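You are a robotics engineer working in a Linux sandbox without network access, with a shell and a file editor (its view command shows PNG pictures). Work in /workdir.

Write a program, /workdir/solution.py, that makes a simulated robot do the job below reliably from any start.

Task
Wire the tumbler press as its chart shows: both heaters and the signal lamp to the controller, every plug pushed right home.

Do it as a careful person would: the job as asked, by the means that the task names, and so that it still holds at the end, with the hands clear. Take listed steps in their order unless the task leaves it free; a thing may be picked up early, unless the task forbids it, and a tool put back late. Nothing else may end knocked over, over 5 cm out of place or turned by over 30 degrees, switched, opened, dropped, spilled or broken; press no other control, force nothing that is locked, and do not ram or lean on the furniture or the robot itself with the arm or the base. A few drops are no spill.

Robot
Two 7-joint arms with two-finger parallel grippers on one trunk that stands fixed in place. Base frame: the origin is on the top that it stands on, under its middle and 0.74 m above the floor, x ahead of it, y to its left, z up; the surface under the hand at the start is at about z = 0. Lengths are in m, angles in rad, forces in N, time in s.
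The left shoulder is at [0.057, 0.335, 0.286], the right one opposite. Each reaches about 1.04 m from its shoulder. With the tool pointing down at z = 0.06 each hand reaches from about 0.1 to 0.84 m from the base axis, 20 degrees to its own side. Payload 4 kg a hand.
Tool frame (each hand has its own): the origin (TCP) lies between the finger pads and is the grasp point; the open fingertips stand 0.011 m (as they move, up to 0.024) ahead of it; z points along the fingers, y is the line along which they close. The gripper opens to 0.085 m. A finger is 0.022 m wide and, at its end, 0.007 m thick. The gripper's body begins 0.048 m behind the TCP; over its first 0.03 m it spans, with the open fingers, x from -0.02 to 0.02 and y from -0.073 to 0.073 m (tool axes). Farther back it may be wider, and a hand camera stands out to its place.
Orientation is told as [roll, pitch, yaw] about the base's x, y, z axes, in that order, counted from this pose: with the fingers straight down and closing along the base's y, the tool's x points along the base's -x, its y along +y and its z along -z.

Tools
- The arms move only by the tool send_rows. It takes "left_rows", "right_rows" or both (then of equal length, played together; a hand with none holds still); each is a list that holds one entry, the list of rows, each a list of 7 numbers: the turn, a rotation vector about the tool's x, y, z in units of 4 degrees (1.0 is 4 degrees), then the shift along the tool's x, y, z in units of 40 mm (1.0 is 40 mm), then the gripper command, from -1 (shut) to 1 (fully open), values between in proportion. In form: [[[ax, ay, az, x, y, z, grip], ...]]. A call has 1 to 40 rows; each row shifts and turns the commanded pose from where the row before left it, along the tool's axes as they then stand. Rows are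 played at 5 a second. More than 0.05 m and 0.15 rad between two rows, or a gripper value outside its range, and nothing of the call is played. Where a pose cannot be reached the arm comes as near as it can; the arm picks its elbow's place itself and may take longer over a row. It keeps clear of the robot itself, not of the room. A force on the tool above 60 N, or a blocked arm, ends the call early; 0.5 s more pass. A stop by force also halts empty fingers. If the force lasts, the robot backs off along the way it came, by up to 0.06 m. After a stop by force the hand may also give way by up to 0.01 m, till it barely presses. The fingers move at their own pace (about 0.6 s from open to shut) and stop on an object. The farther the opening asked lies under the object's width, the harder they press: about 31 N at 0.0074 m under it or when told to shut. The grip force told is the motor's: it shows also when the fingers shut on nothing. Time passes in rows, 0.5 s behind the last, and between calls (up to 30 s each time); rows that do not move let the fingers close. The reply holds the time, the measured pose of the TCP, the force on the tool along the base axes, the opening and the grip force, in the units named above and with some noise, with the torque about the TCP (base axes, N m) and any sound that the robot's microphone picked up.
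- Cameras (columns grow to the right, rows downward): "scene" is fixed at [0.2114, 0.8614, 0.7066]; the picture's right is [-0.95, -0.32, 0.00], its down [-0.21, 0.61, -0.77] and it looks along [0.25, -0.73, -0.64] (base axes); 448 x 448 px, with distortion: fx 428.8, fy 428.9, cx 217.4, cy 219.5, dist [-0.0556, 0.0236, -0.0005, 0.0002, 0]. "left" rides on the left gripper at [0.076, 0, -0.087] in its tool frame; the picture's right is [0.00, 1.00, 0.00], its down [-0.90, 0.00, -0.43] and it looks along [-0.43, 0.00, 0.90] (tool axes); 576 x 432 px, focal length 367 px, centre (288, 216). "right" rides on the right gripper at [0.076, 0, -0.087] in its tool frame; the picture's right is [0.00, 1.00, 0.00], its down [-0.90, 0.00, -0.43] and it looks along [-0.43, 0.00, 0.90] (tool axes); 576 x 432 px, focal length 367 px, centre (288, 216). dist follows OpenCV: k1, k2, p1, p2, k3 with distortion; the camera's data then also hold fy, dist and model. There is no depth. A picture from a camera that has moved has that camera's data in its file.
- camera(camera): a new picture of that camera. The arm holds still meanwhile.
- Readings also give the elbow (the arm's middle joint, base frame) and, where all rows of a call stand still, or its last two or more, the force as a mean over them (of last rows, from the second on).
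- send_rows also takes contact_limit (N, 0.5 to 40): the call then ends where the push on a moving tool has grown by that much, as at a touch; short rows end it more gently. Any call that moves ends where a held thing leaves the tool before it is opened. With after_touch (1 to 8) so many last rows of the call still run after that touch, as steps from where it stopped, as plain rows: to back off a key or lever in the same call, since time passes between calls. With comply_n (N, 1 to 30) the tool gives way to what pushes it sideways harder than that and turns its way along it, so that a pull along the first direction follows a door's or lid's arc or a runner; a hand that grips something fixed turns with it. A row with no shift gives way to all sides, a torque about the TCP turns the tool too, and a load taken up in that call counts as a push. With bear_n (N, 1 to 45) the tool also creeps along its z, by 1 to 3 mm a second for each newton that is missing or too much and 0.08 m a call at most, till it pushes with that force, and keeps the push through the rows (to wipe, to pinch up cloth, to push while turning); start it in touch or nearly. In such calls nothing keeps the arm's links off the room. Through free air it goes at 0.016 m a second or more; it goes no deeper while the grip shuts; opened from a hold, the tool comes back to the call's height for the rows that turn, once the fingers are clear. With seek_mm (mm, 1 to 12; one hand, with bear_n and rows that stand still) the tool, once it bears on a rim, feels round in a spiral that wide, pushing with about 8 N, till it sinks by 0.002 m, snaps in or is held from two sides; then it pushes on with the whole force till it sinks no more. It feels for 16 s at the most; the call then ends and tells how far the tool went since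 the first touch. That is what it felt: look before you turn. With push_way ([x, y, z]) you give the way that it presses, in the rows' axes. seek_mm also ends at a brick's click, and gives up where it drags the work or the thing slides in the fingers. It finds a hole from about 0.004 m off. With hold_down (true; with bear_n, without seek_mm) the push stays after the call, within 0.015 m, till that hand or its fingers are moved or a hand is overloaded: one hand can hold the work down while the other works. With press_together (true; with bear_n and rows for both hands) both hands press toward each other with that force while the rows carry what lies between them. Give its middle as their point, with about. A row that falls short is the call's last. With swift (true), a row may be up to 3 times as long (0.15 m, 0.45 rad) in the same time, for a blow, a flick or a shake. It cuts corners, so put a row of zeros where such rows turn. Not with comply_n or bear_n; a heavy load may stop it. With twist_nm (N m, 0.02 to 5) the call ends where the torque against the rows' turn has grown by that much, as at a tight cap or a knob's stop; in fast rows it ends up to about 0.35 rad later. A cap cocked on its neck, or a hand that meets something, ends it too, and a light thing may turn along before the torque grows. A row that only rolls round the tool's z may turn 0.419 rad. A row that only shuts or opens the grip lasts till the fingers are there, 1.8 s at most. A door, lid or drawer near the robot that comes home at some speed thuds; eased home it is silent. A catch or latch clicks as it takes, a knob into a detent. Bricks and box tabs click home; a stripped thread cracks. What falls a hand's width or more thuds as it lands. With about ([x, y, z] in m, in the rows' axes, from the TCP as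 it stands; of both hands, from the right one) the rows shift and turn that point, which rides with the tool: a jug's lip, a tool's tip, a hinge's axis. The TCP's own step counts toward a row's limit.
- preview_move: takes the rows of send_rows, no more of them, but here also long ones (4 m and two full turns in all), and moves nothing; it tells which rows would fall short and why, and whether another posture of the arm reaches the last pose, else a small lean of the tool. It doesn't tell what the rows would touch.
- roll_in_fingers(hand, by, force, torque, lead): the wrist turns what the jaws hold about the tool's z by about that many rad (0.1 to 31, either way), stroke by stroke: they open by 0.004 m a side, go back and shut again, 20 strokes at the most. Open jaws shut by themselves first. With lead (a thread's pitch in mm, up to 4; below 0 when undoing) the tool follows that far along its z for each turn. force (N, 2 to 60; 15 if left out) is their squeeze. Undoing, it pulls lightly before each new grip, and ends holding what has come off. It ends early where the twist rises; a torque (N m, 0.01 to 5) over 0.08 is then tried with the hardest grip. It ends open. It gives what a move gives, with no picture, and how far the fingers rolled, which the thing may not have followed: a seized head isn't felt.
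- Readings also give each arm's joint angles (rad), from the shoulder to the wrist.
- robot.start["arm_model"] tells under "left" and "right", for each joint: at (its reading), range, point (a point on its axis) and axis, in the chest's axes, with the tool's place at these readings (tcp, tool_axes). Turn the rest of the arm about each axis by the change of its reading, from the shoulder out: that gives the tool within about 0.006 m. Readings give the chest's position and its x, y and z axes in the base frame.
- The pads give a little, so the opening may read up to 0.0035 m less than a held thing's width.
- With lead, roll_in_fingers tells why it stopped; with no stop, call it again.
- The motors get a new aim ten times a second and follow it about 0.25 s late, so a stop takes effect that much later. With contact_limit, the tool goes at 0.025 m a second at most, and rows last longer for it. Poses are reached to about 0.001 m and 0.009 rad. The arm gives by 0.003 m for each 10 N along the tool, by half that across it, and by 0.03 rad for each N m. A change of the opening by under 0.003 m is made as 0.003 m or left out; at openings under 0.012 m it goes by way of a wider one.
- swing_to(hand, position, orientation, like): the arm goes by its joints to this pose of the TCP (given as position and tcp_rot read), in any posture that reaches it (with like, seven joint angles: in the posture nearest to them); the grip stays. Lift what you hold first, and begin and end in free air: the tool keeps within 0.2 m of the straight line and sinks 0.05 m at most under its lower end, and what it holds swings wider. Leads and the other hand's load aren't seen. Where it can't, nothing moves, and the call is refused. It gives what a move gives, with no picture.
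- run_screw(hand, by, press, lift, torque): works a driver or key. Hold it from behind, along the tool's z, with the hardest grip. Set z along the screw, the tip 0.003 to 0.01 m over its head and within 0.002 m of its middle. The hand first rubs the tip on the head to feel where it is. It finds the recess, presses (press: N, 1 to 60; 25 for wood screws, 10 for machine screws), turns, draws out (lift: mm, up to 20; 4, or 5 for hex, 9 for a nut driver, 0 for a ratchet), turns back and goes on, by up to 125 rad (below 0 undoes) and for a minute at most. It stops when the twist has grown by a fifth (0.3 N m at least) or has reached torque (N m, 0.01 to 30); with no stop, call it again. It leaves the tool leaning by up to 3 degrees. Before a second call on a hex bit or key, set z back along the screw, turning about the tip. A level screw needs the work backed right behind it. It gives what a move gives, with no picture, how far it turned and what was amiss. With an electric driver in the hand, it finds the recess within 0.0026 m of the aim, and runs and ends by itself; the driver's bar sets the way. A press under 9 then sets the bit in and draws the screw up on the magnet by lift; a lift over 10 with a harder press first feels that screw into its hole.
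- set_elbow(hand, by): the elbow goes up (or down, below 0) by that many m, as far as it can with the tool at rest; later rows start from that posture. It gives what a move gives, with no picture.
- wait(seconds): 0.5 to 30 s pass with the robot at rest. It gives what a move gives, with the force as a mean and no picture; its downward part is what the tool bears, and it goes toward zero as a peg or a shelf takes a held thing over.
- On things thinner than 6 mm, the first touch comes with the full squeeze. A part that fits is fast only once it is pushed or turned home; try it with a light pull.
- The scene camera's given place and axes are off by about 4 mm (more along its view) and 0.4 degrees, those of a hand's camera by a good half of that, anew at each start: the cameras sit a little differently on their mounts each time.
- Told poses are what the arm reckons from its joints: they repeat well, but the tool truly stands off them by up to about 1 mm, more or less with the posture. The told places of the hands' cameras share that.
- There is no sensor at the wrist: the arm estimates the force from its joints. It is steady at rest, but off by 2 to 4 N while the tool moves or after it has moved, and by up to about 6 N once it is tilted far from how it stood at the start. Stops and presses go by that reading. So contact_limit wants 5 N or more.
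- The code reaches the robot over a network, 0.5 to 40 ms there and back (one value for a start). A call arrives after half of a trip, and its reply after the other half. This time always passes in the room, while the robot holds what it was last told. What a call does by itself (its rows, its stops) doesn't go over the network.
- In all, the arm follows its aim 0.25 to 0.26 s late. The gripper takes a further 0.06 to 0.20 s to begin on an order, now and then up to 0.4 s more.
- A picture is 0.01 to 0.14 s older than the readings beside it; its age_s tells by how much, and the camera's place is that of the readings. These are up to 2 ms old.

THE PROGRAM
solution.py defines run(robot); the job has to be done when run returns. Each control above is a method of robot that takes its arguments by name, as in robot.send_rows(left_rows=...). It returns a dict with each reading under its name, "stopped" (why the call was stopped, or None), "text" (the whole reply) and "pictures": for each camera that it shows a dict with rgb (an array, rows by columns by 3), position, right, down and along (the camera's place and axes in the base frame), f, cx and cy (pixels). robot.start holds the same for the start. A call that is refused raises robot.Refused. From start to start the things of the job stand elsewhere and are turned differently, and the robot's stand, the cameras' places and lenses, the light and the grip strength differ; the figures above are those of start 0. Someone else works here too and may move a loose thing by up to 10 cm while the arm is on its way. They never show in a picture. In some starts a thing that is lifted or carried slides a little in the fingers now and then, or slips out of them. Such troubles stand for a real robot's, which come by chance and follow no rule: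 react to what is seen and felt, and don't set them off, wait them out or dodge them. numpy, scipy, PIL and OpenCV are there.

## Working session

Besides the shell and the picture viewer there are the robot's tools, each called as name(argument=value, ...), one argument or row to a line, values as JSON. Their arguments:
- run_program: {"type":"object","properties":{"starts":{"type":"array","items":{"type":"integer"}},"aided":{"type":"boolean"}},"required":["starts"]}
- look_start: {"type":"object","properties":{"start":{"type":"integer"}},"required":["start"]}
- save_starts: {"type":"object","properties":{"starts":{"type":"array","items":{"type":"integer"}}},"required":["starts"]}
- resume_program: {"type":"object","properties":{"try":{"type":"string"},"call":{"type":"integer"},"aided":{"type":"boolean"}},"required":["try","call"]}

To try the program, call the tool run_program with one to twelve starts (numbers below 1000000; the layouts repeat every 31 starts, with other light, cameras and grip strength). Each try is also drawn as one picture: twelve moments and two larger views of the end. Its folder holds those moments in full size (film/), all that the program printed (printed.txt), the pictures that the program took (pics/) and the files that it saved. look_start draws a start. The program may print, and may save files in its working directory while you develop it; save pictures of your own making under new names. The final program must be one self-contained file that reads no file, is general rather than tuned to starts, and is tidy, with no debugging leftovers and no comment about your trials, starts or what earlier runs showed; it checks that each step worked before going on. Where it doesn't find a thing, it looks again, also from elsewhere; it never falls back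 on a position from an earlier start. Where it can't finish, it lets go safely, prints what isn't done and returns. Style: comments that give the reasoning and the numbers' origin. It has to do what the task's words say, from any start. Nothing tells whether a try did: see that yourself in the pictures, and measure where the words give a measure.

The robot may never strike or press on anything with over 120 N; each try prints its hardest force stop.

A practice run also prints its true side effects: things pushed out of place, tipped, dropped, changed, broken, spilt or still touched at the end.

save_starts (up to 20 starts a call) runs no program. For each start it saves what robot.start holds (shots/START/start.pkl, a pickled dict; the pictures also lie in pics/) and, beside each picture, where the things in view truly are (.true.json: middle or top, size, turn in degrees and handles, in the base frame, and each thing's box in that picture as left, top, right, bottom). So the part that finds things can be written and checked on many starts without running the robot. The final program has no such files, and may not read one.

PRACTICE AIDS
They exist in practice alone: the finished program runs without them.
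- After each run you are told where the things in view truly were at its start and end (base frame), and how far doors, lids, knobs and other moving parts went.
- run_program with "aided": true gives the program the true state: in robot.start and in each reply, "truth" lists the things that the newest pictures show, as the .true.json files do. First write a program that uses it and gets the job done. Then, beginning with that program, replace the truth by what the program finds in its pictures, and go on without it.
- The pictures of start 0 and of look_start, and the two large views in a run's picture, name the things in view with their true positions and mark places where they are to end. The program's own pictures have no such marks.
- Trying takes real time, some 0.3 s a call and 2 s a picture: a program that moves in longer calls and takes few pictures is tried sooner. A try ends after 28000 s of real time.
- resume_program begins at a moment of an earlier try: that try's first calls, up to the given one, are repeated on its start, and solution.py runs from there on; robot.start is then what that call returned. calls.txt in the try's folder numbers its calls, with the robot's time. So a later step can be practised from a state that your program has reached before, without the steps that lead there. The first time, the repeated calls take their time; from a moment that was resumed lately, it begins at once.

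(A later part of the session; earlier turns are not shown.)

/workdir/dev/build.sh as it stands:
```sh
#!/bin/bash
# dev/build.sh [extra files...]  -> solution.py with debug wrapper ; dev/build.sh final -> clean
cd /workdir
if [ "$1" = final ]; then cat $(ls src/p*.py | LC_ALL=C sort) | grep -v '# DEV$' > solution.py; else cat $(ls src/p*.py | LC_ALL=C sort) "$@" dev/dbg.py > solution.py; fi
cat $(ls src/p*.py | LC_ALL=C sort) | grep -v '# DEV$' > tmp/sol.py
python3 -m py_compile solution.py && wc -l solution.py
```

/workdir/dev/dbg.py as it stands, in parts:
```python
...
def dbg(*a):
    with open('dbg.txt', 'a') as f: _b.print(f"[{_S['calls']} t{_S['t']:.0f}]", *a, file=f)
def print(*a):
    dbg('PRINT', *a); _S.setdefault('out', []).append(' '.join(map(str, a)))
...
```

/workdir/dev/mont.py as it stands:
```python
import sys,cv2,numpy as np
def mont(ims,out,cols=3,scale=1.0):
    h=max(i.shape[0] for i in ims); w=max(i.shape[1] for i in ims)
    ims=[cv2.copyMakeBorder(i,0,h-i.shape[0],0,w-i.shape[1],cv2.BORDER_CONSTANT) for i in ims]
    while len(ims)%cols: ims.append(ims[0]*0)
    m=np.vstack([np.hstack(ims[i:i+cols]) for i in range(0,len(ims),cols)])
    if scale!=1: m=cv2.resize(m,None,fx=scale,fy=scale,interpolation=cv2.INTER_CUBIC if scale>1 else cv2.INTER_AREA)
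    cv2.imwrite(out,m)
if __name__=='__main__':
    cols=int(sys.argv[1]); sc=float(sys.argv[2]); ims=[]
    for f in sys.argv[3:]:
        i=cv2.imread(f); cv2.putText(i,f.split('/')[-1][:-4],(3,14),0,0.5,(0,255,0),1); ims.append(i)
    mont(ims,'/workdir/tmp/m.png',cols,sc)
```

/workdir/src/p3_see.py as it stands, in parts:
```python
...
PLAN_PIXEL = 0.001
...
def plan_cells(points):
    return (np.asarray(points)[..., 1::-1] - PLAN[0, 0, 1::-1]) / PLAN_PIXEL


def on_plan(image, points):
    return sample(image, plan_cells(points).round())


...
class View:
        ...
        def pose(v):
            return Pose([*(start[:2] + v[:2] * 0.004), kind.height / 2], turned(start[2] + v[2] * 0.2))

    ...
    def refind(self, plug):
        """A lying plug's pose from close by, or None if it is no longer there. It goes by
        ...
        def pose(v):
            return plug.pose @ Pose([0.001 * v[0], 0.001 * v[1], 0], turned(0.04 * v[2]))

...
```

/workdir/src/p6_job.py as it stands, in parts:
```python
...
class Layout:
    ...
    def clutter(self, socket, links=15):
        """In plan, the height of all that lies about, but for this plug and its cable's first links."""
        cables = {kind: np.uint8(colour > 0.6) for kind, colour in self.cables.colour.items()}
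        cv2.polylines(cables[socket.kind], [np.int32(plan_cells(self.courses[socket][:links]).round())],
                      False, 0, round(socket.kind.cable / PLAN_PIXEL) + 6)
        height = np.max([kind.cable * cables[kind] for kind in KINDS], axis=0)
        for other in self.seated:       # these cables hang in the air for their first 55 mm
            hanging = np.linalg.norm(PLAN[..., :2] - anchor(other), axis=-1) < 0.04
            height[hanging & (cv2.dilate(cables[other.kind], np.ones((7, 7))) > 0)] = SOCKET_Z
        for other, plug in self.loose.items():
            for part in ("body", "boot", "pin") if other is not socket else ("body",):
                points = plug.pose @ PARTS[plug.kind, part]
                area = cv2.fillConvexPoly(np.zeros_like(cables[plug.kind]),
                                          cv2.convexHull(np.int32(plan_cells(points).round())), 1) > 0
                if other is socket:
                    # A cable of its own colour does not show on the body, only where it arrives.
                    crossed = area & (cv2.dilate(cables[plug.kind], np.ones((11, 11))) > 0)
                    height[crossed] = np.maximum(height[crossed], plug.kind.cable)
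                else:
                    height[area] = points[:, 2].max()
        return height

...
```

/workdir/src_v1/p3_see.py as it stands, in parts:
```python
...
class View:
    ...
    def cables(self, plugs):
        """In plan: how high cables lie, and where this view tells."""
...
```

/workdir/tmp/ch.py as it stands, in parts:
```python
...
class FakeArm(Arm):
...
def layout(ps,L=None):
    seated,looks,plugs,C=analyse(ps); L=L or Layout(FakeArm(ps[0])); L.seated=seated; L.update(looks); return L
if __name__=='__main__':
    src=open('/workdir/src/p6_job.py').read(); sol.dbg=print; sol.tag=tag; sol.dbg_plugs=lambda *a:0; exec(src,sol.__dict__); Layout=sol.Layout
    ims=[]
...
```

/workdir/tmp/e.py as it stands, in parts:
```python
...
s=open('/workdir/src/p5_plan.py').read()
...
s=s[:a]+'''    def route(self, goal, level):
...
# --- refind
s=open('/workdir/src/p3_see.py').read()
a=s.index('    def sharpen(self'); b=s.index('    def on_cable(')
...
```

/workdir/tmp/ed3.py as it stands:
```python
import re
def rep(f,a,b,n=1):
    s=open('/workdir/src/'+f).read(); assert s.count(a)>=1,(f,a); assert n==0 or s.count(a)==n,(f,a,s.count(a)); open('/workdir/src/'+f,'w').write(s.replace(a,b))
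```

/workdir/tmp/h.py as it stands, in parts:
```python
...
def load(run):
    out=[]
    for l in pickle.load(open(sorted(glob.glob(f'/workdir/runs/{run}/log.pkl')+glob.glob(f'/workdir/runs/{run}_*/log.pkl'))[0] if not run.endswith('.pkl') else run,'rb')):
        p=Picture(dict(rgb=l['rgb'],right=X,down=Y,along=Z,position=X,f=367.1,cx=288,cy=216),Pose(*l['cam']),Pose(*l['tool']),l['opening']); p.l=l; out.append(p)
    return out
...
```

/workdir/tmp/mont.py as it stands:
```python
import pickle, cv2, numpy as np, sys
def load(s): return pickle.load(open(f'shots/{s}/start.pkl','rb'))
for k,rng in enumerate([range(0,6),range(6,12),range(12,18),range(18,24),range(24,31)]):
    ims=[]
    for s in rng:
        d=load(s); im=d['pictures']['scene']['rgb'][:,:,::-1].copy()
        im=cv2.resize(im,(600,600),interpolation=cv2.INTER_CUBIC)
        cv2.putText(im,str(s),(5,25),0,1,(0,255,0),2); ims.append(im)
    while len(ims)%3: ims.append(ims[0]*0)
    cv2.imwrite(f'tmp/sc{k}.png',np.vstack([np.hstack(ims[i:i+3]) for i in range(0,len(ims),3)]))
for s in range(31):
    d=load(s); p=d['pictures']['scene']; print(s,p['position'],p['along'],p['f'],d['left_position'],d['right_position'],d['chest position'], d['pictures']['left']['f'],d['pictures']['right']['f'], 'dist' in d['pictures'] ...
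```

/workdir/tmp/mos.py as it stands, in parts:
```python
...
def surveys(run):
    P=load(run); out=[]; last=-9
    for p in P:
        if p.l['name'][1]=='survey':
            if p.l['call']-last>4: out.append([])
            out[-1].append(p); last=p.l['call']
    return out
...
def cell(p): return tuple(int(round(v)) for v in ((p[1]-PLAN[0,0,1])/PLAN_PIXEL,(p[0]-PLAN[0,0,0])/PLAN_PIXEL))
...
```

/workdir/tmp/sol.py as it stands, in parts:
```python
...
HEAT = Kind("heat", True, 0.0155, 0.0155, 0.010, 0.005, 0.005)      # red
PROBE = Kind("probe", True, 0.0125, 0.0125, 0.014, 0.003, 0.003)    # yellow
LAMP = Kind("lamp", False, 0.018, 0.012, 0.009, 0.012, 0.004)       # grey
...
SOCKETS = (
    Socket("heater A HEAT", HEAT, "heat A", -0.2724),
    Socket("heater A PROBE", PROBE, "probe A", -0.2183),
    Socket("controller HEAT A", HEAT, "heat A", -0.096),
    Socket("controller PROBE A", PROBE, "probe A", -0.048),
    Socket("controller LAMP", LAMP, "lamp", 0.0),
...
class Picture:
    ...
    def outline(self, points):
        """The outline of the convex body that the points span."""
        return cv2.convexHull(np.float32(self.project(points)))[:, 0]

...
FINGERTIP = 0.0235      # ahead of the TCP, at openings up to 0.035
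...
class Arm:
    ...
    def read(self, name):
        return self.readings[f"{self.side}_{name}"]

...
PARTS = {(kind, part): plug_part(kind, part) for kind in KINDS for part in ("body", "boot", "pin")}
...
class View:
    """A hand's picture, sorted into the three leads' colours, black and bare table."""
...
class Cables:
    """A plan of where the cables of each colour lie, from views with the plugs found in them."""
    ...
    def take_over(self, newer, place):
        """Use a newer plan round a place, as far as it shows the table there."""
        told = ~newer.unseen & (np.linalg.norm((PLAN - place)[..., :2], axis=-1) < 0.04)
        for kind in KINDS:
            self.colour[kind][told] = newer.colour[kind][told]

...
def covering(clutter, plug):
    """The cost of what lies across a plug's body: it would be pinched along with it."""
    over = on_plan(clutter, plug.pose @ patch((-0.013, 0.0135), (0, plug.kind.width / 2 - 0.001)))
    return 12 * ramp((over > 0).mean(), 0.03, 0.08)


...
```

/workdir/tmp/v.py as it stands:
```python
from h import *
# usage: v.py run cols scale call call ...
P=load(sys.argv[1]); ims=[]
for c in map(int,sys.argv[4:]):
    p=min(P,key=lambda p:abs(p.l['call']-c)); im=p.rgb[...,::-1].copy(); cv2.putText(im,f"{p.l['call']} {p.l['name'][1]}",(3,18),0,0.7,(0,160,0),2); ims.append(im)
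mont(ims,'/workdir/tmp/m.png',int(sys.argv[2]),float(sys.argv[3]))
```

View /workdir/tmp/m.png

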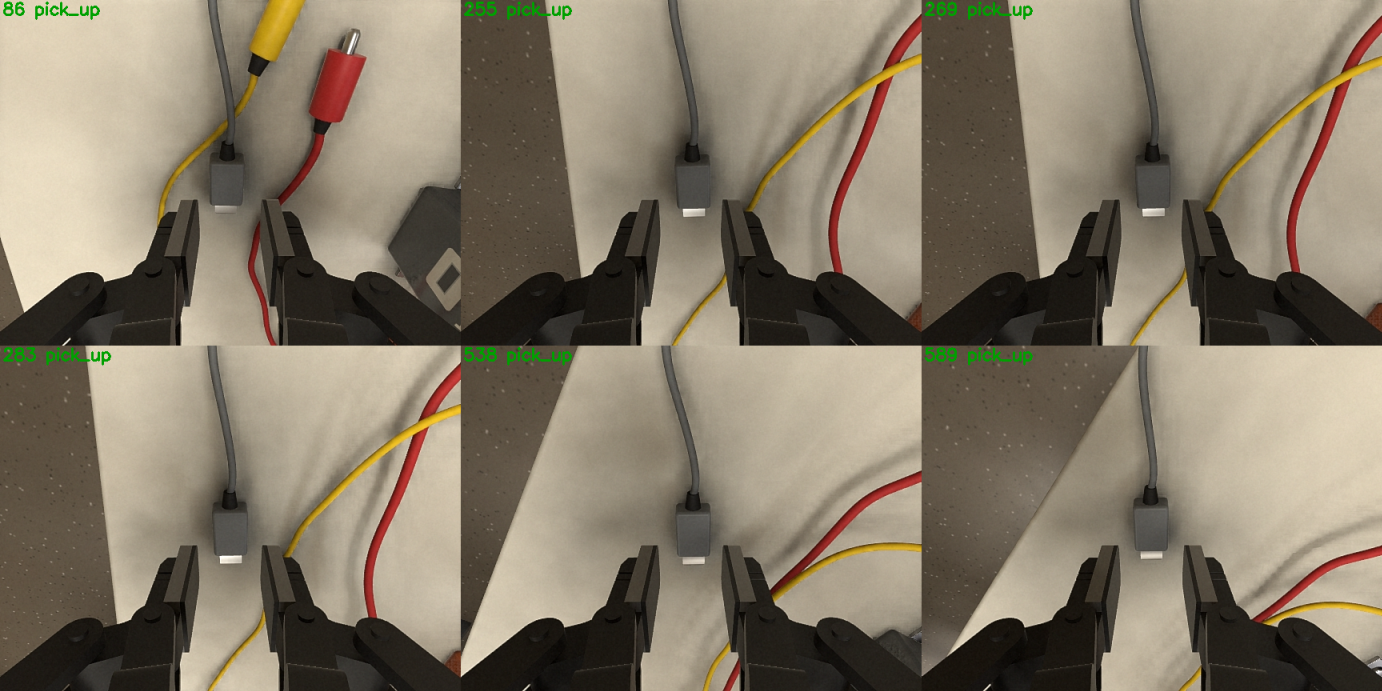

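```bash
cd /workdir/tmp; cat h.py tr.py; cat > cov.py <<'E'
from ch import *
out=[]
for a in sys.argv[1:]:
    r,c=a.split(':'); P=load(r); p=min(P,key=lambda p:abs(p.l['call']-int(c)))
    arm=FakeArm(p); seated={s for s in SOCKETS if s.name in p.l['seated']}
    v=View(p,arm.other_shoulder,seated)
    im=p.rgb.copy().astype(float)
    g=v.colour[LAMP]; im2=im.copy(); im2[...,2]=np.maximum(im2[...,2],255*g); im2[...,0]*=1-g; im2[...,1]*=1-g
    out.append(np.uint8(np.hstack([im[120:330,190:390],im2[120:330,190:390]]))[...,::-1])
mont(out,'/workdir/tmp/m.png',2,1.7)
E
python3 cov.py 025_start24:255 025_start24:538 025_start24:377 025_start21:96 025_start21:370 025_start47:167
```

```text
import sys,glob,pickle,math,time; sys.path[:0]=['/workdir/dev','/workdir/tmp']
import numpy as np,cv2
import sol; from sol import *
from mont import mont
np.set_printoptions(precision=4,suppress=True,linewidth=200)
def load(run):
    out=[]
    for l in pickle.load(open(sorted(glob.glob(f'/workdir/runs/{run}/log.pkl')+glob.glob(f'/workdir/runs/{run}_*/log.pkl'))[0] if not run.endswith('.pkl') else run,'rb')):
        p=Picture(dict(rgb=l['rgb'],right=X,down=Y,along=Z,position=X,f=367.1,cx=288,cy=216),Pose(*l['cam']),Pose(*l['tool']),l['opening']); p.l=l; out.append(p)
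    return out
def old():
    "survey pictures of the early runs"
    import cal
    E={0:[-3.47,-0.35,4.66,4.19,-0.77,-0.11,297.04,21.05,-45.04],1:[-0.26,0.17,-3.02,-6.76,-2.34,-4.26,473.2,-127.43,45.01],2:[2.08,-3.19,1.77,-0.75,3.26,-4.44,402.82,-56.29,45.02],3:[1.02,1.04,2.15,-2.19,-0.46,2.77,367.43,20.79,-45.06],4:[-1.97,-0.65,2.79,0.56,3.49,0.92,473.61,-127.68,44.95],5:[2.98,0.72,0.49,-2.26,1.6,-0.55,473.95,-127.29,44.9],6:[-3.2,0.34,3.55,0.5,0.95,2.04,403.,-126.82,45.01],7:[1.1,-0.44,-3.63,-1.93,-1.85,-0.6,403.42,-126.65,44.92],8:[0.08,1.23,0.38,0.76,2.24,2.23,403.76,-126.8,44.98]}
    R=[]
    for i,f in enumerate(sorted(glob.glob('/workdir/runs/00[78]*/log.pkl'))):
        e=np.array(E[i]); fr=Pose([e[6]/1e3,e[7]/1e3,0],turned(math.radians(e[8]))); m=Pose(NOMINAL_MOUNT.p+e[:3]/1e3,NOMINAL_MOUNT.R@Rotation.from_rotvec(e[3:6]/1e3).as_matrix()); out=[]
        for l in pickle.load(open(f,'rb')):
            if l['name']!='survey': continue
            h=l['cam']; t=fr.inverse()@Pose(l['last'][h+'_position'],Rotation.from_euler('xyz',l['last'][h+'_tcp_rot']).as_matrix()@FINGERS_DOWN)
            p=Picture(l['pic'],t@m,t,0.085); p.l=dict(frame=(fr.p,fr.R),side=h,truth=[(t['name'][:4],fr.inverse()@np.array(t['centre']),round(math.degrees(wrap(math.radians(t['yaw']+90)-fr.heading))),t['tilt']) for t in l['truth'] if t['name'].endswith('plug')]); out.append(p)
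        R.append(out)
    return R
def g8(a): return cv2.cvtColor(np.uint8(np.clip(a,0,1)*255),cv2.COLOR_GRAY2BGR)
from mos import *
def seated_of(p):
    return {s for s in SOCKETS if any(np.linalg.norm(t[1]-[.014,s.y,.045])<.008 for t in p.l['truth'])}
def analyse(ps):
    seated=set().union(*[seated_of(p) for p in ps]); looks=[]; sights=[]
    for p in ps:
        v=View(p,column(p),seated); pl=[q for k in KINDS for q in v.plugs(k)]; looks.append((v,pl))
        sights+=[(q.fit-0.6*np.linalg.norm((q.pose.p-p.camera.p)[:2]),q) for q in pl]
    plugs=[]
    for _,q in sorted(sights,key=lambda s:-s[0]):
        if all(o.kind is not q.kind or np.linalg.norm(o.pose.p-q.pose.p)>0.014 for o in plugs): plugs.append(q)
    return seated,looks,plugs,Cables(looks)
COL={HEAT:(0,0,255),PROBE:(0,200,255),LAMP:(255,120,0)}
def draw(ps,C,plugs):
    im=mosaic(ps)//2+100
    for k in KINDS: im[C.colour[k]>0.6]=np.array(COL[k])*0.6
    for q in plugs:
        c=C.follow(q); cv2.polylines(im,[np.int32(plan_cells(c)*16)],False,(0,255,0),1,cv2.LINE_AA,4); cv2.circle(im,cell(c[-1]),3,(255,0,255),-1)
        for u in c[C.beneath(q.kind,c)]: cv2.circle(im,cell(u),2,(255,255,255),-1)
        cv2.polylines(im,[cv2.convexHull(np.int32(plan_cells(q.pose@PARTS[q.kind,'body'])))],True,COL[q.kind],1)
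    return crop(im).copy()
if __name__=='__main__':
    ims=[]
    for a in sys.argv[1:]:
        r,*n=a.split(':'); S=surveys(r)
        for i in map(int,n or [0]):
            t0=time.time(); seated,looks,plugs,C=analyse(S[i]); t1=time.time(); im=draw(S[i],C,plugs+[Plug(s.kind,seated_pose(s)) for s in seated if partner(s) in seated and s.y<partner(s).y]); cv2.putText(im,f"{r} {S[i][0].l['call']}",(3,270),0,0.7,(0,120,0),2); ims.append(im)
    print(t1-t0,time.time()-t1)
    mont(ims,'/workdir/tmp/m.png',2,0.75)
```

View /workdir/tmp/m.png

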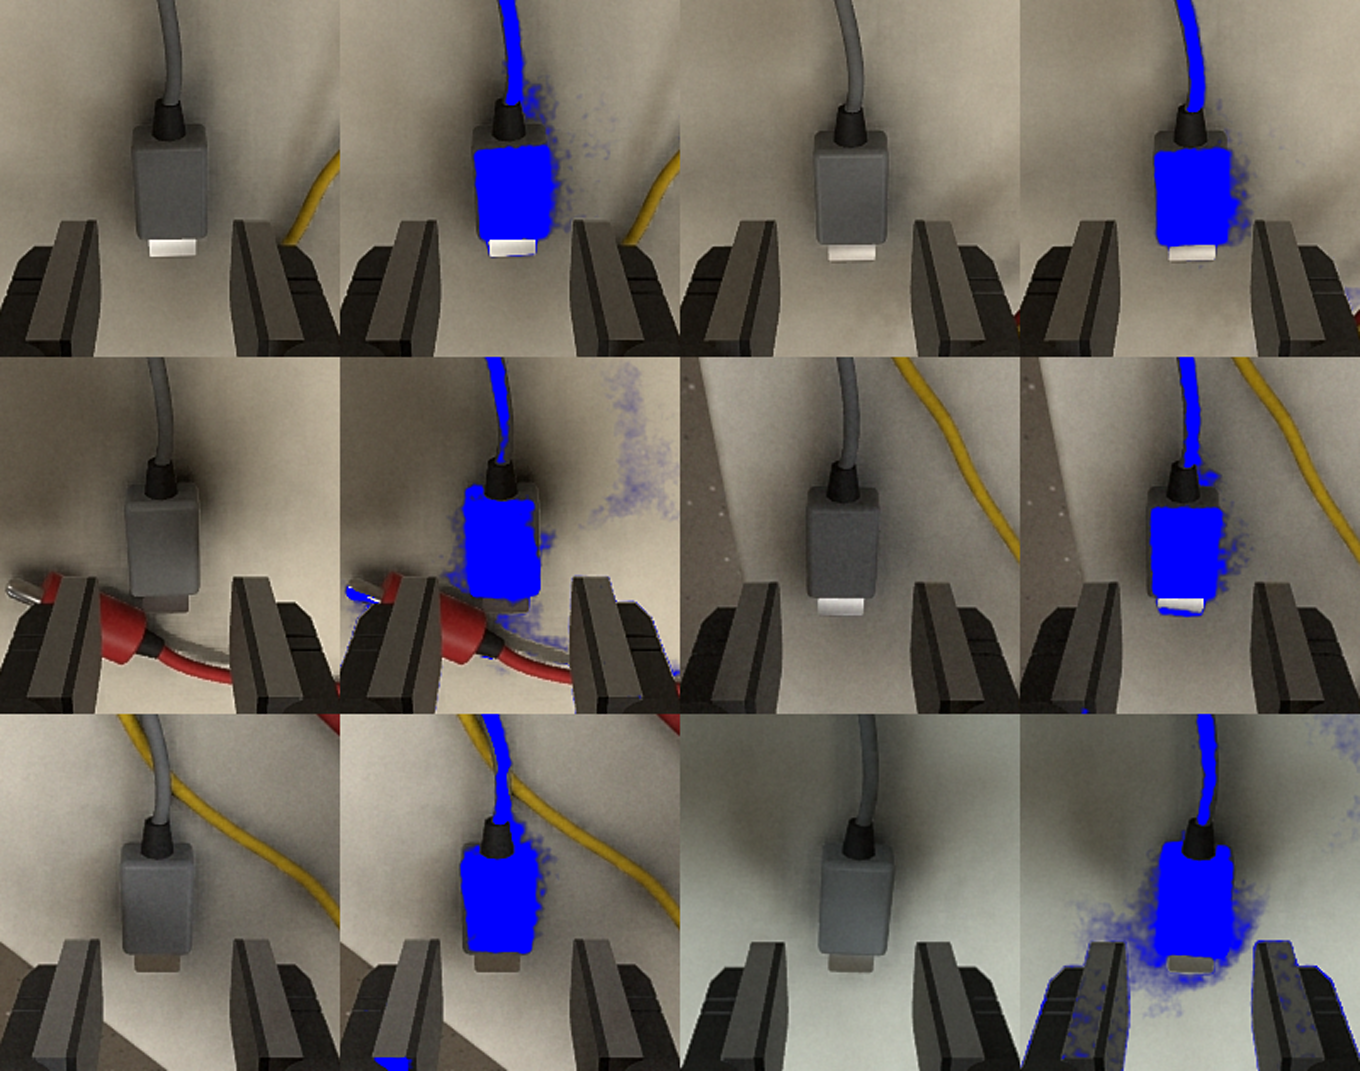

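```bash
cd /workdir; dev/d 025_start25 250 | grep -v "staged\|in hand" | awk -F'[][ ]' '$2>=296 && $2<=560' | head -90; cd tmp; python3 - <<'E'
from tr import *
S=surveys('025_start25'); print([(i,s[0].l['call']) for i,s in enumerate(S)])
E
```

```text
[296 t498] plugs hA-(38,-428,-95|1.00) hA+(93,-64,87|0.86) pA-(24,-348,-123|1.04) 
[296 t498] options hA-S1/9.5 pA-E5/13.4 hA+C11/14.0 pA-S10/21.7 hA+E20/22.5 hA+S19/23.9
[296 t498] ===== hA- sides 1.0
[299 t506] refind 0.92
[299 t506] hover [0.0389 -0.4272 0.0077] -95 1.0 ('heat', ([0.0392, -0.428 , 0.008]), -95, 90) angles [-1.6599 0.1 0.]
[301 t509] down [0.0882 -0.3793 -0.2808] [-0.4938 -0.7786 1.2]
[302 t510] width 0.016 39.9
[307 t527] feel 5 went 5.3 True [0.2 1.1]
[308 t529] feel 12 went 3.3 True [0.1 0.]
[313 t533] push 8.4:6 8.2:11 7.9:15 3.7:13! 3.6:16 [15.8 -3.9 -3.5] [-277.5 62.]
[325 t549] plugs hA+(100,-21,137|1.01) pA-(22,-347,-117|0.99) 
[325 t549] options hA+S0/1.8 pA-C5/13.8 pA-E6/14.4
[325 t549] ===== hA+ sides 0.0
[328 t557] refind 0.91
[328 t557] hover [0.1008 -0.0214 0.0077] 137 1.01 ('heat', ([0.1001, -0.0214, 0.008]), 137, 90) angles [-3.895 0.1 0.]
[332 t562] down [-0.3717 0.1874 0.3192] [-0.6333 -2.0516 0.7]
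[333 t563] width 0.0156 39.5
[339 t577] feel 5 went 6.3 True [-0.2 0.6]
[340 t579] feel 12 went 3.4 True [0.7 0.1]
[344 t582] push 7.3:4 7.1:11 6.8:16 3.0:14! [14.1 -1.3 -2.9] [-95.5 63.8]
[356 t598] plugs pA-(22,-347,-117|0.99) 
[356 t598] options pA-E5/13.4 pA-C6/14.9
[356 t598] ===== pA- ends 5.0
[359 t608] refind 1.0
[359 t608] PRINT heater A PROBE: a cable lies across the plug
[370 t623] plugs pA-(22,-347,-117|0.99) 
[370 t623] options pA-C7/14.9 pA-E8/15.9
[370 t623] ===== pA- cable 6.5
[377 t636] down [0.2295 0.118 3.6201] [-0.4949 -0.0714 0.8]
[378 t638] pinch [0.0599 -0.2246 0.0249] [0.0882 0.1214 0.] 0.002
[379 t645] PRINT heater A PROBE: dragging ended early: stopped in row 9 (right hand): the force on the tool changed by as much as was asked; the commanded pose now lies on the row's line, as far along as the tool got
[390 t662] plugs pA-(93,-232,-140|0.85) 
[390 t662] options pA-C9/15.5 pA-S21/27.6 pA-E30/36.1
[390 t662] ===== pA- cable 8.9
[398 t676] down [-0.5202 0.3568 3.6] [-1.3438 0.2101 0.7]
[399 t677] pinch [0.1746 -0.1004 0.0235] [0. 0.16 0.] 0.0024
[403 t690] >> send_rows ['stopped in row 9 (right hand): the arm was blocked; the commanded pose is now the measured one']
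[403 t690] PRINT the arm was stopped: stopped in row 9 (right hand): the arm was blocked; the commanded pose is now the measured one
[405 t694] >> send_rows ['stopped in row 5 (right hand): the force on the tool passed its limit at 62 N (the readings are from after the']
[405 t694] PRINT the arm was stopped: stopped in row 5 (right hand): the force on the tool passed its limit at 62 N (the readings are from after the stop); the commanded pose is now the measured one
[415 t708] plugs pA-(141,30,-35|1.04) 
[415 t708] gap controller PROBE A 2.0 0.93 56
[415 t708] ===== pA+ rear 0
[420 t721] feel 8 went 14.7 True [-0.7 0.8]
[424 t724] push 0.7:4 0.1:9 -0.6:10 -0.7:15 [15.3 3.5 -1.9] [-48.6 66.9]
[425 t725] pressed to [0.2313 -0.3834 0.3791]
[436 t741] plugs pA-(147,28,-23|1.03) 
[436 t741] options pA-E20/21.0
[436 t741] ===== pA- ends 19.5
[439 t749] refind 0.98
[439 t749] PRINT heater A PROBE: a cable lies across the plug
[450 t766] plugs pA-(147,28,-23|1.03) 
[450 t766] options pA-E22/23.5
[450 t766] ===== pA- ends 22.0
[453 t774] refind 0.98
[453 t774] PRINT heater A PROBE: a cable lies across the plug
[464 t791] plugs pA-(147,28,-23|1.02) 
[464 t791] options pA-E24/26.0
[464 t791] ===== pA- ends 24.5
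[467 t799] refind 0.98
[467 t799] PRINT heater A PROBE: a cable lies across the plug
[478 t816] plugs pA-(147,28,-23|1.02) 
[478 t816] options pA-E15/16.5
[478 t816] ===== pA- ends 15.0
[481 t824] refind 0.98
[481 t824] PRINT heater A PROBE: a cable lies across the plug
[492 t841] plugs pA-(147,28,-23|1.03) 
[492 t841] options 
[492 t841] ===== hA- rear 0
[497 t856] feel 8 went 10.8 True [0.9 0.3]
[501 t859] push 0.1:5 -0.2:10 -0.2:14 -0.4:19 [18.5 -3.6 -2.2] [-271.8 65.9]
[502 t860] pressed to [0.1401 0.1462 0.2791]
[504 t862] ===== hA+ rear 0
[511 t873] feel 8 went 10.6 True [-0.3 1.1]
[515 t877] push 0.7:5 -0.3:9 -0.5:14 -0.6:19 [19. -2.7 -3.3] [-96. 66.1]
[516 t878] pressed to [0.2303 0.7354 -0.7209]
[518 t880] ===== pA+ rear 0
[525 t891] feel 8 went 16.1 True [-0.3 0.9]
[529 t895] push -0.4:6 -0.5:11 -0.5:16 -0.6:22 [22.3 -2.6 -2.1] [-48. 66.2]
[530 t896] pressed to [-0.1936 0.0402 0.2791]
[532 t898] ===== lp- rear 0
[537 t907] feel 8 went 11.2 True [-0.6 0.1]
[541 t911] push -0.5:6 -0.6:10 -0.6:14 -0.9:19 [19.4 0.3 -2.8] [-0.5 65.7]
[542 t912] pressed to [-0.3358 0.0526 0.1791]
[544 t914] ===== hB- rear 0
[549 t923] feel 8 went 11.5 True [-0.4 1.6]
[553 t927] push -0.0:5 -0.2:9 -0.4:15 -0.6:20 [19.9 1.2 0.1] [47.6 67.9]
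[554 t928] pressed to [1.573 -0.1441 2.6791]
[554 t928] PRINT controller HEAT B: the plug does not go right home
[556 t931] ===== pB- rear 0
[(0, 20), (1, 51), (2, 80), (3, 98), (4, 130), (5, 148), (6, 167), (7, 197), (8, 227), (9, 258), (10, 290), (11, 319), (12, 350), (13, 364), (14, 384), (15, 409), (16, 430), (17, 444), (18, 458), (19, 472), (20, 486), (21, 607), (22, 630)]
```

```bash
cd /workdir/tmp; python3 ch.py 025_start25:0:11:12:14:15:16 | cut -c1-200
```

```text
025_start25:0:11:12:14:15:16 options hB-S0/3.8 lp-C4/7.1 pA+E5/7.6 lp+S0/8.1 pA-S0/8.3 pA+C6/8.7 hA-T3/11.5 pB-S0/11.5 lp-S0/12.6 pB+S0/12.8 hA-C5/13.2 hB+S0/13.2 hA-E5/13.5 hA+S1/19.3
025_start25:0:11:12:14:15:16 options hA+S0/1.8 pA-C5/13.8 pA-E6/14.4
025_start25:0:11:12:14:15:16 options pA-E5/13.4 pA-C6/14.9
025_start25:0:11:12:14:15:16 options pA-C6/13.0 pA-S21/27.6 pA-E27/33.6
025_start25:0:11:12:14:15:16 options pA-S1/2.5
025_start25:0:11:12:14:15:16 options pA-E17/18.5
```

View /workdir/tmp/m.png

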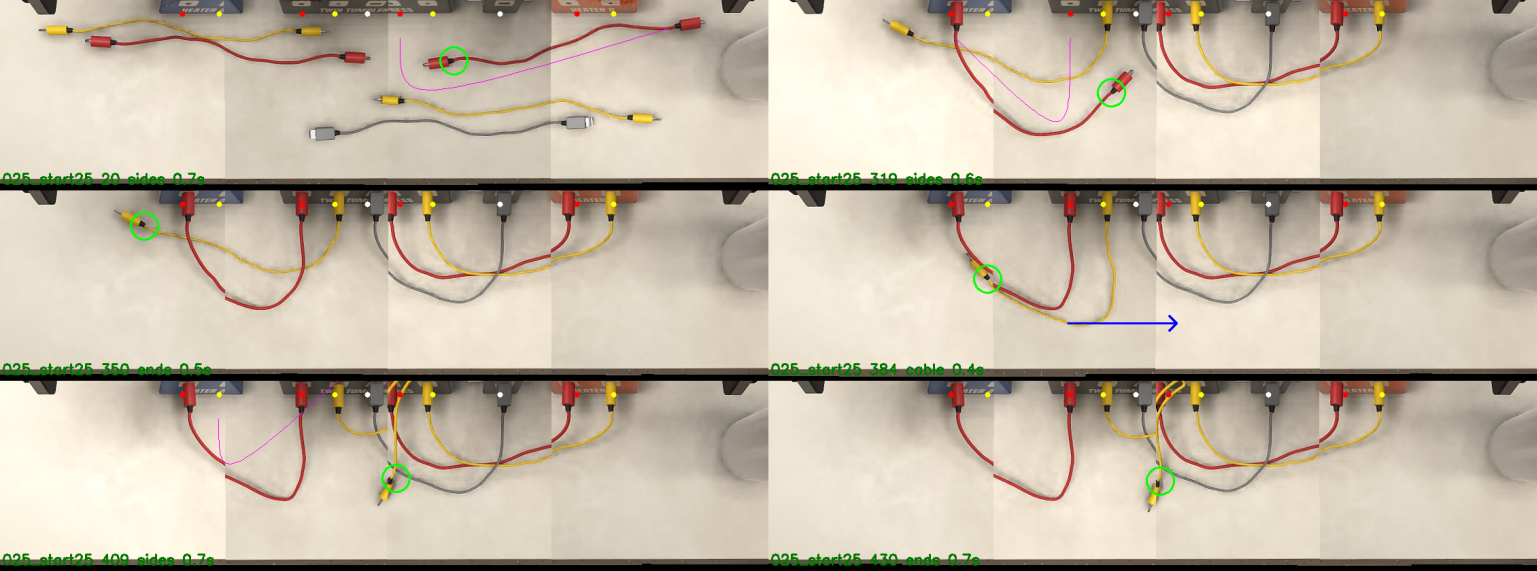

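```bash
cd /workdir/tmp; python3 - <<'E'
import pickle,numpy as np
np.set_printoptions(precision=4,suppress=True,linewidth=200)
J=pickle.load(open('/workdir/runs/025_start25/joints.pkl','rb'))
for j in J:
    if 394<=j[0]<=412 or 374<=j[0]<=382: print(j[0],j[1],j[4],np.round(j[5],2),j[6].round(1),j[7])
E
python3 v.py 025_start25 3 0.8 359 393 409 411 413 439; ls ../runs/025_start25/film
```

```text
374 send_rows [ 0.0597 -0.2245  0.043 ] [-0.   -0.16 -1.13] [-0.1 -1.7  0.5] 0.0172
375 send_rows [ 0.0603 -0.225   0.0446] [ 0.   -0.15 -1.14] [-0.7 -0.6  0. ] 0.0172
376 send_rows [ 0.0596 -0.2244  0.0433] [ 0.   -0.15 -1.14] [-0.5 -0.9 -0.3] 0.0172
377 send_rows [ 0.0601 -0.2245  0.0255] [-0.   -0.15 -1.14] [-0.5 -0.1  0.8] 0.0172
378 send_rows [ 0.0601 -0.2245  0.0254] [-0.   -0.15 -1.14] [-0.4 -1.6 -0.2] 0.002
379 send_rows [ 0.1417 -0.1088  0.031 ] [-0.01 -0.16 -1.14] [-4.  -1.2  2.2] 0.002
380 send_rows [ 0.1389 -0.1098  0.0311] [-0.02 -0.16 -1.14] [-3.7 -2.1  1.3] 0.0172
381 send_rows [ 0.142  -0.1092  0.0661] [-0.01 -0.16 -1.14] [-2.  -1.7  0. ] 0.0172
382 send_rows [ 0.0633 -0.3298  0.2457] [-0.    0.31 -2.36] [ 0.2 -1.2 -2. ] 0.0172
394 send_rows [ 0.174  -0.1009  0.0417] [-0.    0.   -1.09] [-0.5 -1.3 -1.4] 0.0168
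395 send_rows [ 0.1748 -0.1001  0.0431] [ 0.01  0.   -1.1 ] [-1.8 -1.2  0.1] 0.0168
396 send_rows [ 0.1749 -0.1002  0.0419] [-0.  -0.  -1.1] [-0.1 -1.1 -0.2] 0.0168
397 send_rows [ 0.1743 -0.1007  0.0429] [ 0.    0.   -1.09] [ 0.4 -1.5 -0.8] 0.0168
398 send_rows [ 0.1741 -0.1001  0.0241] [-0.  -0.  -1.1] [-1.3  0.2  0.7] 0.0168
399 send_rows [ 0.1748 -0.1005  0.0245] [ 0.  -0.  -1.1] [ 0.  -0.7  0.3] 0.0024
400 send_rows [0.1725 0.0563 0.0312] [-0.   -0.01 -1.1 ] [-4.6 -5.2  1.1] 0.0024
401 send_rows [0.1702 0.0556 0.031 ] [-0.01 -0.02 -1.1 ] [-0.1 -1.8  0.3] 0.0176
402 send_rows [0.1739 0.0583 0.0666] [ 0.  -0.  -1.1] [-0.9 -1.9 -1.1] 0.0176
403 send_rows [0.0833 0.1109 0.1493] [ 0.09 -0.15 -1.62] [ -5.2 -18.   -6.3] 0.0176
404 send_rows [0.0787 0.0985 0.1636] [ 0.09 -0.18 -1.64] [ -3.7 -11.3  -5.2] 0.0176
405 send_rows [0.0688 0.1279 0.1785] [ 0.17 -0.13 -1.84] [-0.5  1.6  1.2] 0.0144
406 send_rows [0.068  0.1262 0.2125] [ 0.18 -0.14 -1.85] [ 1.1 -0.4  0.1] 0.0176
407 send_rows [0.0632 0.391  0.2449] [ 0.    0.3  -2.36] [-1.9 -3.3 -0.7] 0.0176
408 send_rows [0.0632 0.391  0.2449] [ 0.    0.3  -2.36] [-2.  -3.4 -0.7] 0.0852
410 send_rows [0.0635 0.1503 0.2465] [ 0.    0.3  -2.36] [-0.9 -1.6 -1.2] 0.0852
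412 send_rows [ 0.0622 -0.0895  0.2452] [ 0.    0.3  -2.36] [-1.4 -1.3 -1.8] 0.0852
00_0s.png
01_42s.png
02_83s.png
03_125s.png
04_180s.png
05_259s.png
06_322s.png
07_449s.png
08_620s.png
09_766s.png
10_895s.png
11_1041s.png
```

View /workdir/tmp/m.png

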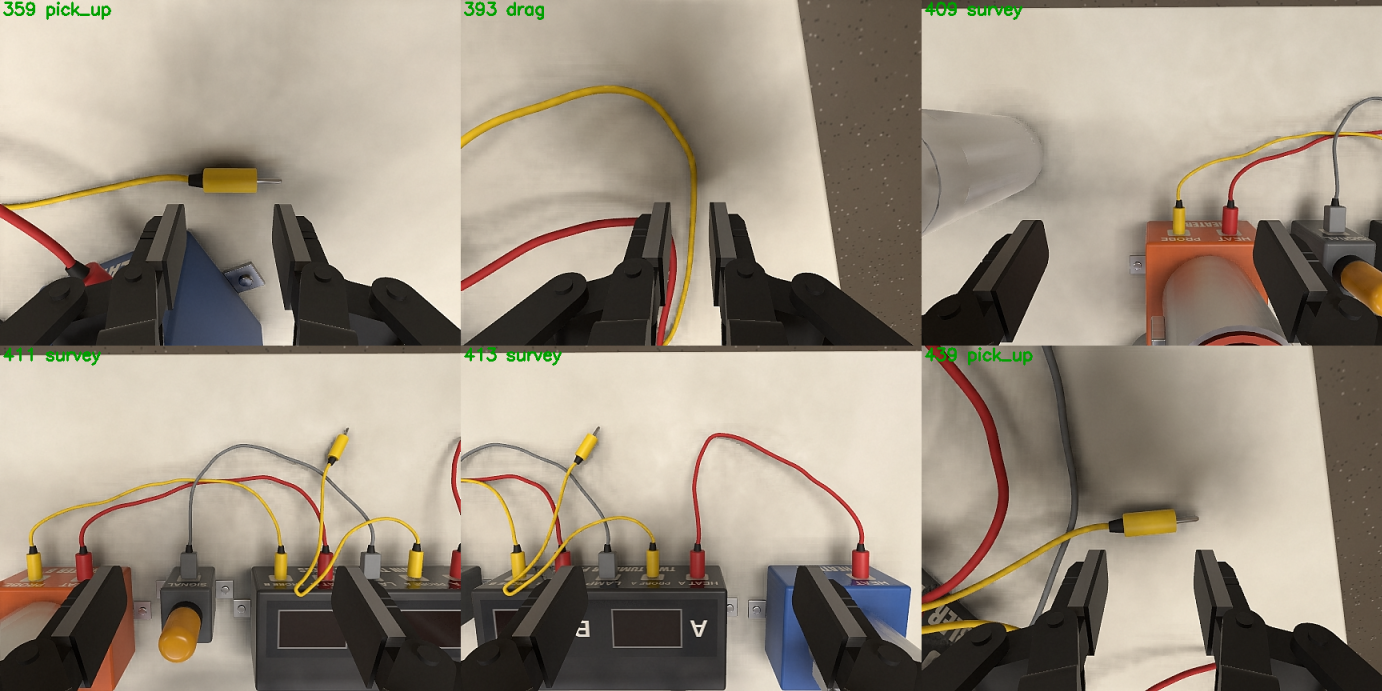

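```bash
cd /workdir/tmp; cat > skew.py <<'E'
from h import *
import os
for d in sorted(glob.glob(f'/workdir/runs/{sys.argv[1]}*')):
    P=load(os.path.basename(d)); sv=[p for p in P if p.l['name'][1]=='survey']
    def state(ps):
        o={}
        for p in ps:
            for t in p.l['truth']:
                for i,s in enumerate(SOCKETS):
                    if np.linalg.norm(t[1]-[.013,s.y,.045])<.008: o[i]=t
        return o
    a,b=state(sv[-8:-4]),state(sv[-4:])
    f=lambda t,s:f"{t[1][0]*1000:.1f}/{(t[1][1]-s.y)*1000:+.1f}/{(t[2]%360)-180:+d}/{t[3]-90:+d}"
    print(d[14:],' '.join(f"[{i} {f(a[i],SOCKETS[i])} > {f(b[i],SOCKETS[i])}]" for i in a if i in b and (abs(a[i][2]%360-180)>1 or abs(b[i][2]%360-180)>1 or abs(a[i][1][0]-b[i][1][0])>0.0012)))
E
python3 skew.py 025; cd ..; grep -h "leant\|blocked" runs/025*/dbg.txt | cut -c1-150 | head; grep "gap " runs/025*/dbg.txt | cut -c1-120| head -40; grep -h "pressed to" runs/025*/dbg.txt | sed 's/.*to *\[//; s/\]//' | python3 -c "
import sys,numpy as np
a=np.array([l.split() for l in sys.stdin],float); print(len(a),a.mean(0),a.std(0),a.min(0),a.max(0),np.sort(a[:,0])[-8:])"
```

```text
025_start20 [5 13.3/-0.1/-180/-1 > 13.3/-0.1/-180/+0] [8 14.0/-0.9/+179/-2 > 14.0/-0.9/-180/+0]
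025_start21 [0 15.3/+1.5/+3/+1 > 13.2/+0.8/+2/+0] [2 15.3/+0.4/+1/+1 > 13.9/+0.4/+1/+0]
025_start22 [0 13.5/+0.4/+2/-1 > 13.5/+0.4/+1/+0]
025_start23 
025_start24 
025_start25 [0 13.5/+1.3/+2/+0 > 13.5/+1.3/+2/+0]
025_start26 
025_start27 [8 13.9/-0.7/-1/-1 > 13.2/-1.4/-3/+0]
025_start28 [0 13.8/+1.3/+2/-2 > 13.1/+0.6/+1/-1] [7 13.0/+0.6/+0/+1 > 13.0/+0.6/+2/+0]
025_start29 
025_start30 [0 13.7/+0.2/+0/+0 > 13.7/+1.7/+2/+0] [8 13.5/-0.6/-1/-1 > 12.8/-1.3/-3/+0]
025_start47 [0 14.6/+0.4/+2/-2 > 14.6/+0.4/+0/-1] [7 13.7/-0.3/+0/+2 > 13.7/-0.3/-2/+0]
[403 t690]    >> send_rows ['stopped in row 9 (right hand): the arm was blocked; the commanded pose is now the measured one']
[403 t690] PRINT the arm was stopped: stopped in row 9 (right hand): the arm was blocked; the commanded pose is now the measured one
runs/025_start21/dbg.txt:[400 t685] gap controller LAMP 8.5 0.26 9
runs/025_start21/dbg.txt:[507 t864] gap heater A HEAT 1.5 0.79 17
runs/025_start21/dbg.txt:[541 t929] gap heater A HEAT 1.5 0.81 16
runs/025_start21/dbg.txt:[561 t961] gap heater A HEAT 1.5 0.83 21
runs/025_start21/dbg.txt:[593 t1012] gap heater A HEAT 1.5 0.84 22
runs/025_start25/dbg.txt:[415 t708] gap controller PROBE A 2.0 0.93 56
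runs/025_start29/dbg.txt:[154 t264] gap controller LAMP 0.5 0.45 24
runs/025_start29/dbg.txt:[176 t298] gap controller LAMP 1.0 0.43 22
runs/025_start29/dbg.txt:[233 t391] gap controller LAMP 1.0 0.42 23
runs/025_start29/dbg.txt:[361 t617] gap lamp SIGNAL 1.5 0.7 40
runs/025_start29/dbg.txt:[391 t666] gap lamp SIGNAL 1.5 0.72 41
runs/025_start29/dbg.txt:[478 t804] gap lamp SIGNAL 1.5 0.72 41
runs/025_start29/dbg.txt:[618 t991] gap heater A PROBE 1.5 0.88 42
123 [-0.21104634  0.07134228  0.78560407] [0.29902492 0.34723086 0.52308339] [-0.8672 -0.7375 -0.7209] [1.573  1.0111 2.8791] [0.1853 0.2012 0.2303 0.2313 0.256  0.2964 0.4331 1.573 ]
```

```bash
cd /workdir/tmp; cat > e1.py <<'E'
from ed3 import rep
rep('p3_see.py','''def on_plan(image, points):''','''def plan_line(points):
    return np.int32(plan_cells(points).round())


def on_plan(image, points):''')
rep('p6_job.py','''        cv2.polylines(cables[socket.kind], [np.int32(plan_cells(self.courses[socket][:links]).round())],
                      False, 0, round(socket.kind.cable / PLAN_PIXEL) + 6)
''','''        # A shadow beside a plug can pass for grey, so grey counts only along the lamp lead's course.
        lamp_lead = [plan_line(course[:-8]) for other, course in self.courses.items() if other.kind is LAMP]
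        cables[LAMP] &= cv2.polylines(np.zeros_like(cables[LAMP]), lamp_lead, False, 1, 8)
        cv2.polylines(cables[socket.kind], [plan_line(self.courses[socket][:links])],
                      False, 0, round(socket.kind.cable / PLAN_PIXEL) + 6)
''')
rep('p6_job.py','''                area = cv2.fillConvexPoly(np.zeros_like(cables[plug.kind]),
                                          cv2.convexHull(np.int32(plan_cells(points).round())), 1) > 0
''','''                area = cv2.fillConvexPoly(np.zeros_like(cables[plug.kind]), cv2.convexHull(plan_line(points)), 1) > 0
''')
E
python3 e1.py; cd ..; dev/build.sh; cd tmp; cat mos.py | head -30; cat > cov2.py <<'E'
from ch import *
import os
ims=[]; n=0
for d in sorted(sum([glob.glob(f'/workdir/runs/{a}*') for a in sys.argv[1:]],[])):
    r=os.path.basename(d); P=load(r); S=surveys(r)
    txt=open(d+'/dbg.txt').read()
    for m in re.finditer(r'\[(\d+) t\d+\] PRINT (.*): a cable lies across',txt):
        c=int(m.group(1)); s=next(s for s in SOCKETS if s.name==m.group(2))
        ps=[q for q in S if q[0].l['call']<c][-1]; p=min(P,key=lambda p:abs(p.l['call']-c))
        L=layout(ps); tip=p.tool@(FINGERTIP*Z); s=min((k for k in L.loose if k.kind is s.kind),key=lambda k:np.linalg.norm((L.loose[k].pose.p-tip)[:2]))
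        e=L.loose[s]; c0=covering(L.clutter(s),e); v=View(p,L.arm.other_shoulder,L.seated); pl=v.refind(e); L.loose[s]=pl
        L.cables.take_over(Cables([(v,list(L.loose.values()))]),pl.pose.p); c1=covering(L.clutter(s),pl)
        print(r,c,s.name,c0,c1)
        if c1>c0+8: im=p.rgb[...,::-1].copy(); cv2.putText(im,f"{r} {c}",(3,18),0,0.7,(0,160,0),2); ims.append(im)
if ims: mont(ims,'/workdir/tmp/m.png',3,0.8)
E
python3 cov2.py 020 025
```

```text
1730 solution.py
from h import *
def column(p):
    fr=Pose(*p.l['frame']); return fr.inverse()@[0.057,-0.335 if p.l['side']=='left' else 0.335,0.286]
def surveys(run):
    P=load(run); out=[]; last=-9
    for p in P:
        if p.l['name'][1]=='survey':
            if p.l['call']-last>4: out.append([])
            out[-1].append(p); last=p.l['call']
    return out
def mosaic(ps):
    im=np.zeros((*PLAN.shape[:2],3),np.uint8); sl=np.full(PLAN.shape[:2],9.)
    for p in ps:
        px=p.project(PLAN+0.003*Z).astype(np.float32); a=np.linalg.norm((PLAN-p.camera.p)[...,:2],axis=-1)/p.camera.p[2]
        ok=(a<sl)&(px[...,0]>0)&(px[...,0]<575)&(px[...,1]>0)&(px[...,1]<431)
        im[ok]=cv2.remap(p.rgb[...,::-1].copy(),px,None,1)[ok]; sl[ok]=a[ok]
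    for s in SOCKETS: cv2.circle(im,cell([0,s.y]),4,dict(heat=(0,0,255),probe=(0,255,255),lamp=(255,255,255))[s.kind.name],-1)
    return im
def cell(p): return tuple(int(round(v)) for v in ((p[1]-PLAN[0,0,1])/PLAN_PIXEL,(p[0]-PLAN[0,0,0])/PLAN_PIXEL))
def crop(im): return im[80:,100:-90]
if __name__=='__main__':
    ims=[]
    for r in sys.argv[1:]:
        im=crop(mosaic(surveys(r)[0][:4])).copy(); cv2.putText(im,r,(3,22),0,0.8,(0,160,0),2); ims.append(im)
    mont(ims,'/workdir/tmp/m.png',2,0.68)Traceback (most recent call last):
  File "/workdir/tmp/cov2.py", line 9, in <module>
    ps=[q for q in S if q[0].l['call']<c][-1]; p=min(P,key=lambda p:abs(p.l['call']-c))
       ~~~~~~~~~~~~~~~~~~~~~~~~~~~~~~~~~~^^^^
IndexError: list index out of range
```

```bash
cd /workdir/tmp; sed -i "s/if p.l\['name'\]\[1\]=='survey':/if 'survey' in p.l['name'][:2]:/" mos.py; python3 cov2.py 020 025 2>&1 | tail -40
```

```text
020_start16 367 lamp SIGNAL 0.0 0.0
025_start21 96 lamp SIGNAL 0.0 0.0
025_start21 370 lamp SIGNAL 0.0 0.0
025_start22 73 controller HEAT A 0.0 12.0
025_start24 86 lamp SIGNAL 0.0 0.0
025_start24 255 lamp SIGNAL 0.0 0.0
025_start24 269 lamp SIGNAL 0.0 0.0
025_start24 283 lamp SIGNAL 0.0 0.0
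025_start24 377 controller LAMP 0.0 0.0
025_start24 538 lamp SIGNAL 0.0 0.0
025_start24 589 lamp SIGNAL 0.0 0.0
025_start25 359 heater A PROBE 0.0 12.0
025_start25 439 heater A PROBE 0.0 12.0
025_start25 453 heater A PROBE 0.0 12.0
025_start25 467 heater A PROBE 0.0 12.0
025_start25 481 heater A PROBE 0.0 12.0
025_start47 167 controller LAMP 0.0 0.0
025_start47 181 controller LAMP 0.0 0.0
```

```bash
cd /workdir/tmp; cat > cov3.py <<'E'
from ch import *
ims=[]
for r,c,name in (('025_start22',73,'controller HEAT A'),('025_start25',359,'heater A PROBE'),('025_start25',439,'heater A PROBE')):
    P=load(r); S=surveys(r); s=next(s for s in SOCKETS if s.name==name)
    ps=[q for q in S if q[0].l['call']<c][-1]; p=min(P,key=lambda p:abs(p.l['call']-c))
    L=layout(ps); tip=p.tool@(FINGERTIP*Z); s=min((k for k in L.loose if k.kind is s.kind),key=lambda k:np.linalg.norm((L.loose[k].pose.p-tip)[:2]))
    e=L.loose[s]; v=View(p,L.arm.other_shoulder,L.seated); pl=v.refind(e); L.loose[s]=pl
    L.cables.take_over(Cables([(v,list(L.loose.values()))]),pl.pose.p)
    im=p.rgb[...,::-1].copy()
    for part in('body','boot','pin'): cv2.polylines(im,[np.int32(p.outline(pl.pose@PARTS[s.kind,part])*16)],True,(0,255,0),1,cv2.LINE_AA,4)
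    ims.append(cv2.resize(im[140:320,200:380],(400,400)))
    col=np.dstack([L.cables.colour[k] for k in (LAMP,PROBE,HEAT)]); x,y=cell(pl.pose.p)
    col=np.uint8(255*col); cv2.polylines(col,[plan_line(L.courses[s][:15])],False,(255,255,255),1)
    ims.append(cv2.resize(col[y-40:y+40,x-40:x+40],(400,400),interpolation=0))
    ims.append(cv2.resize(g8(L.clutter(s)/0.01)[y-40:y+40,x-40:x+40],(400,400),interpolation=0))
mont(ims,'/workdir/tmp/m.png',3,0.8)
E
python3 cov3.py
```

```text
(no output)
```

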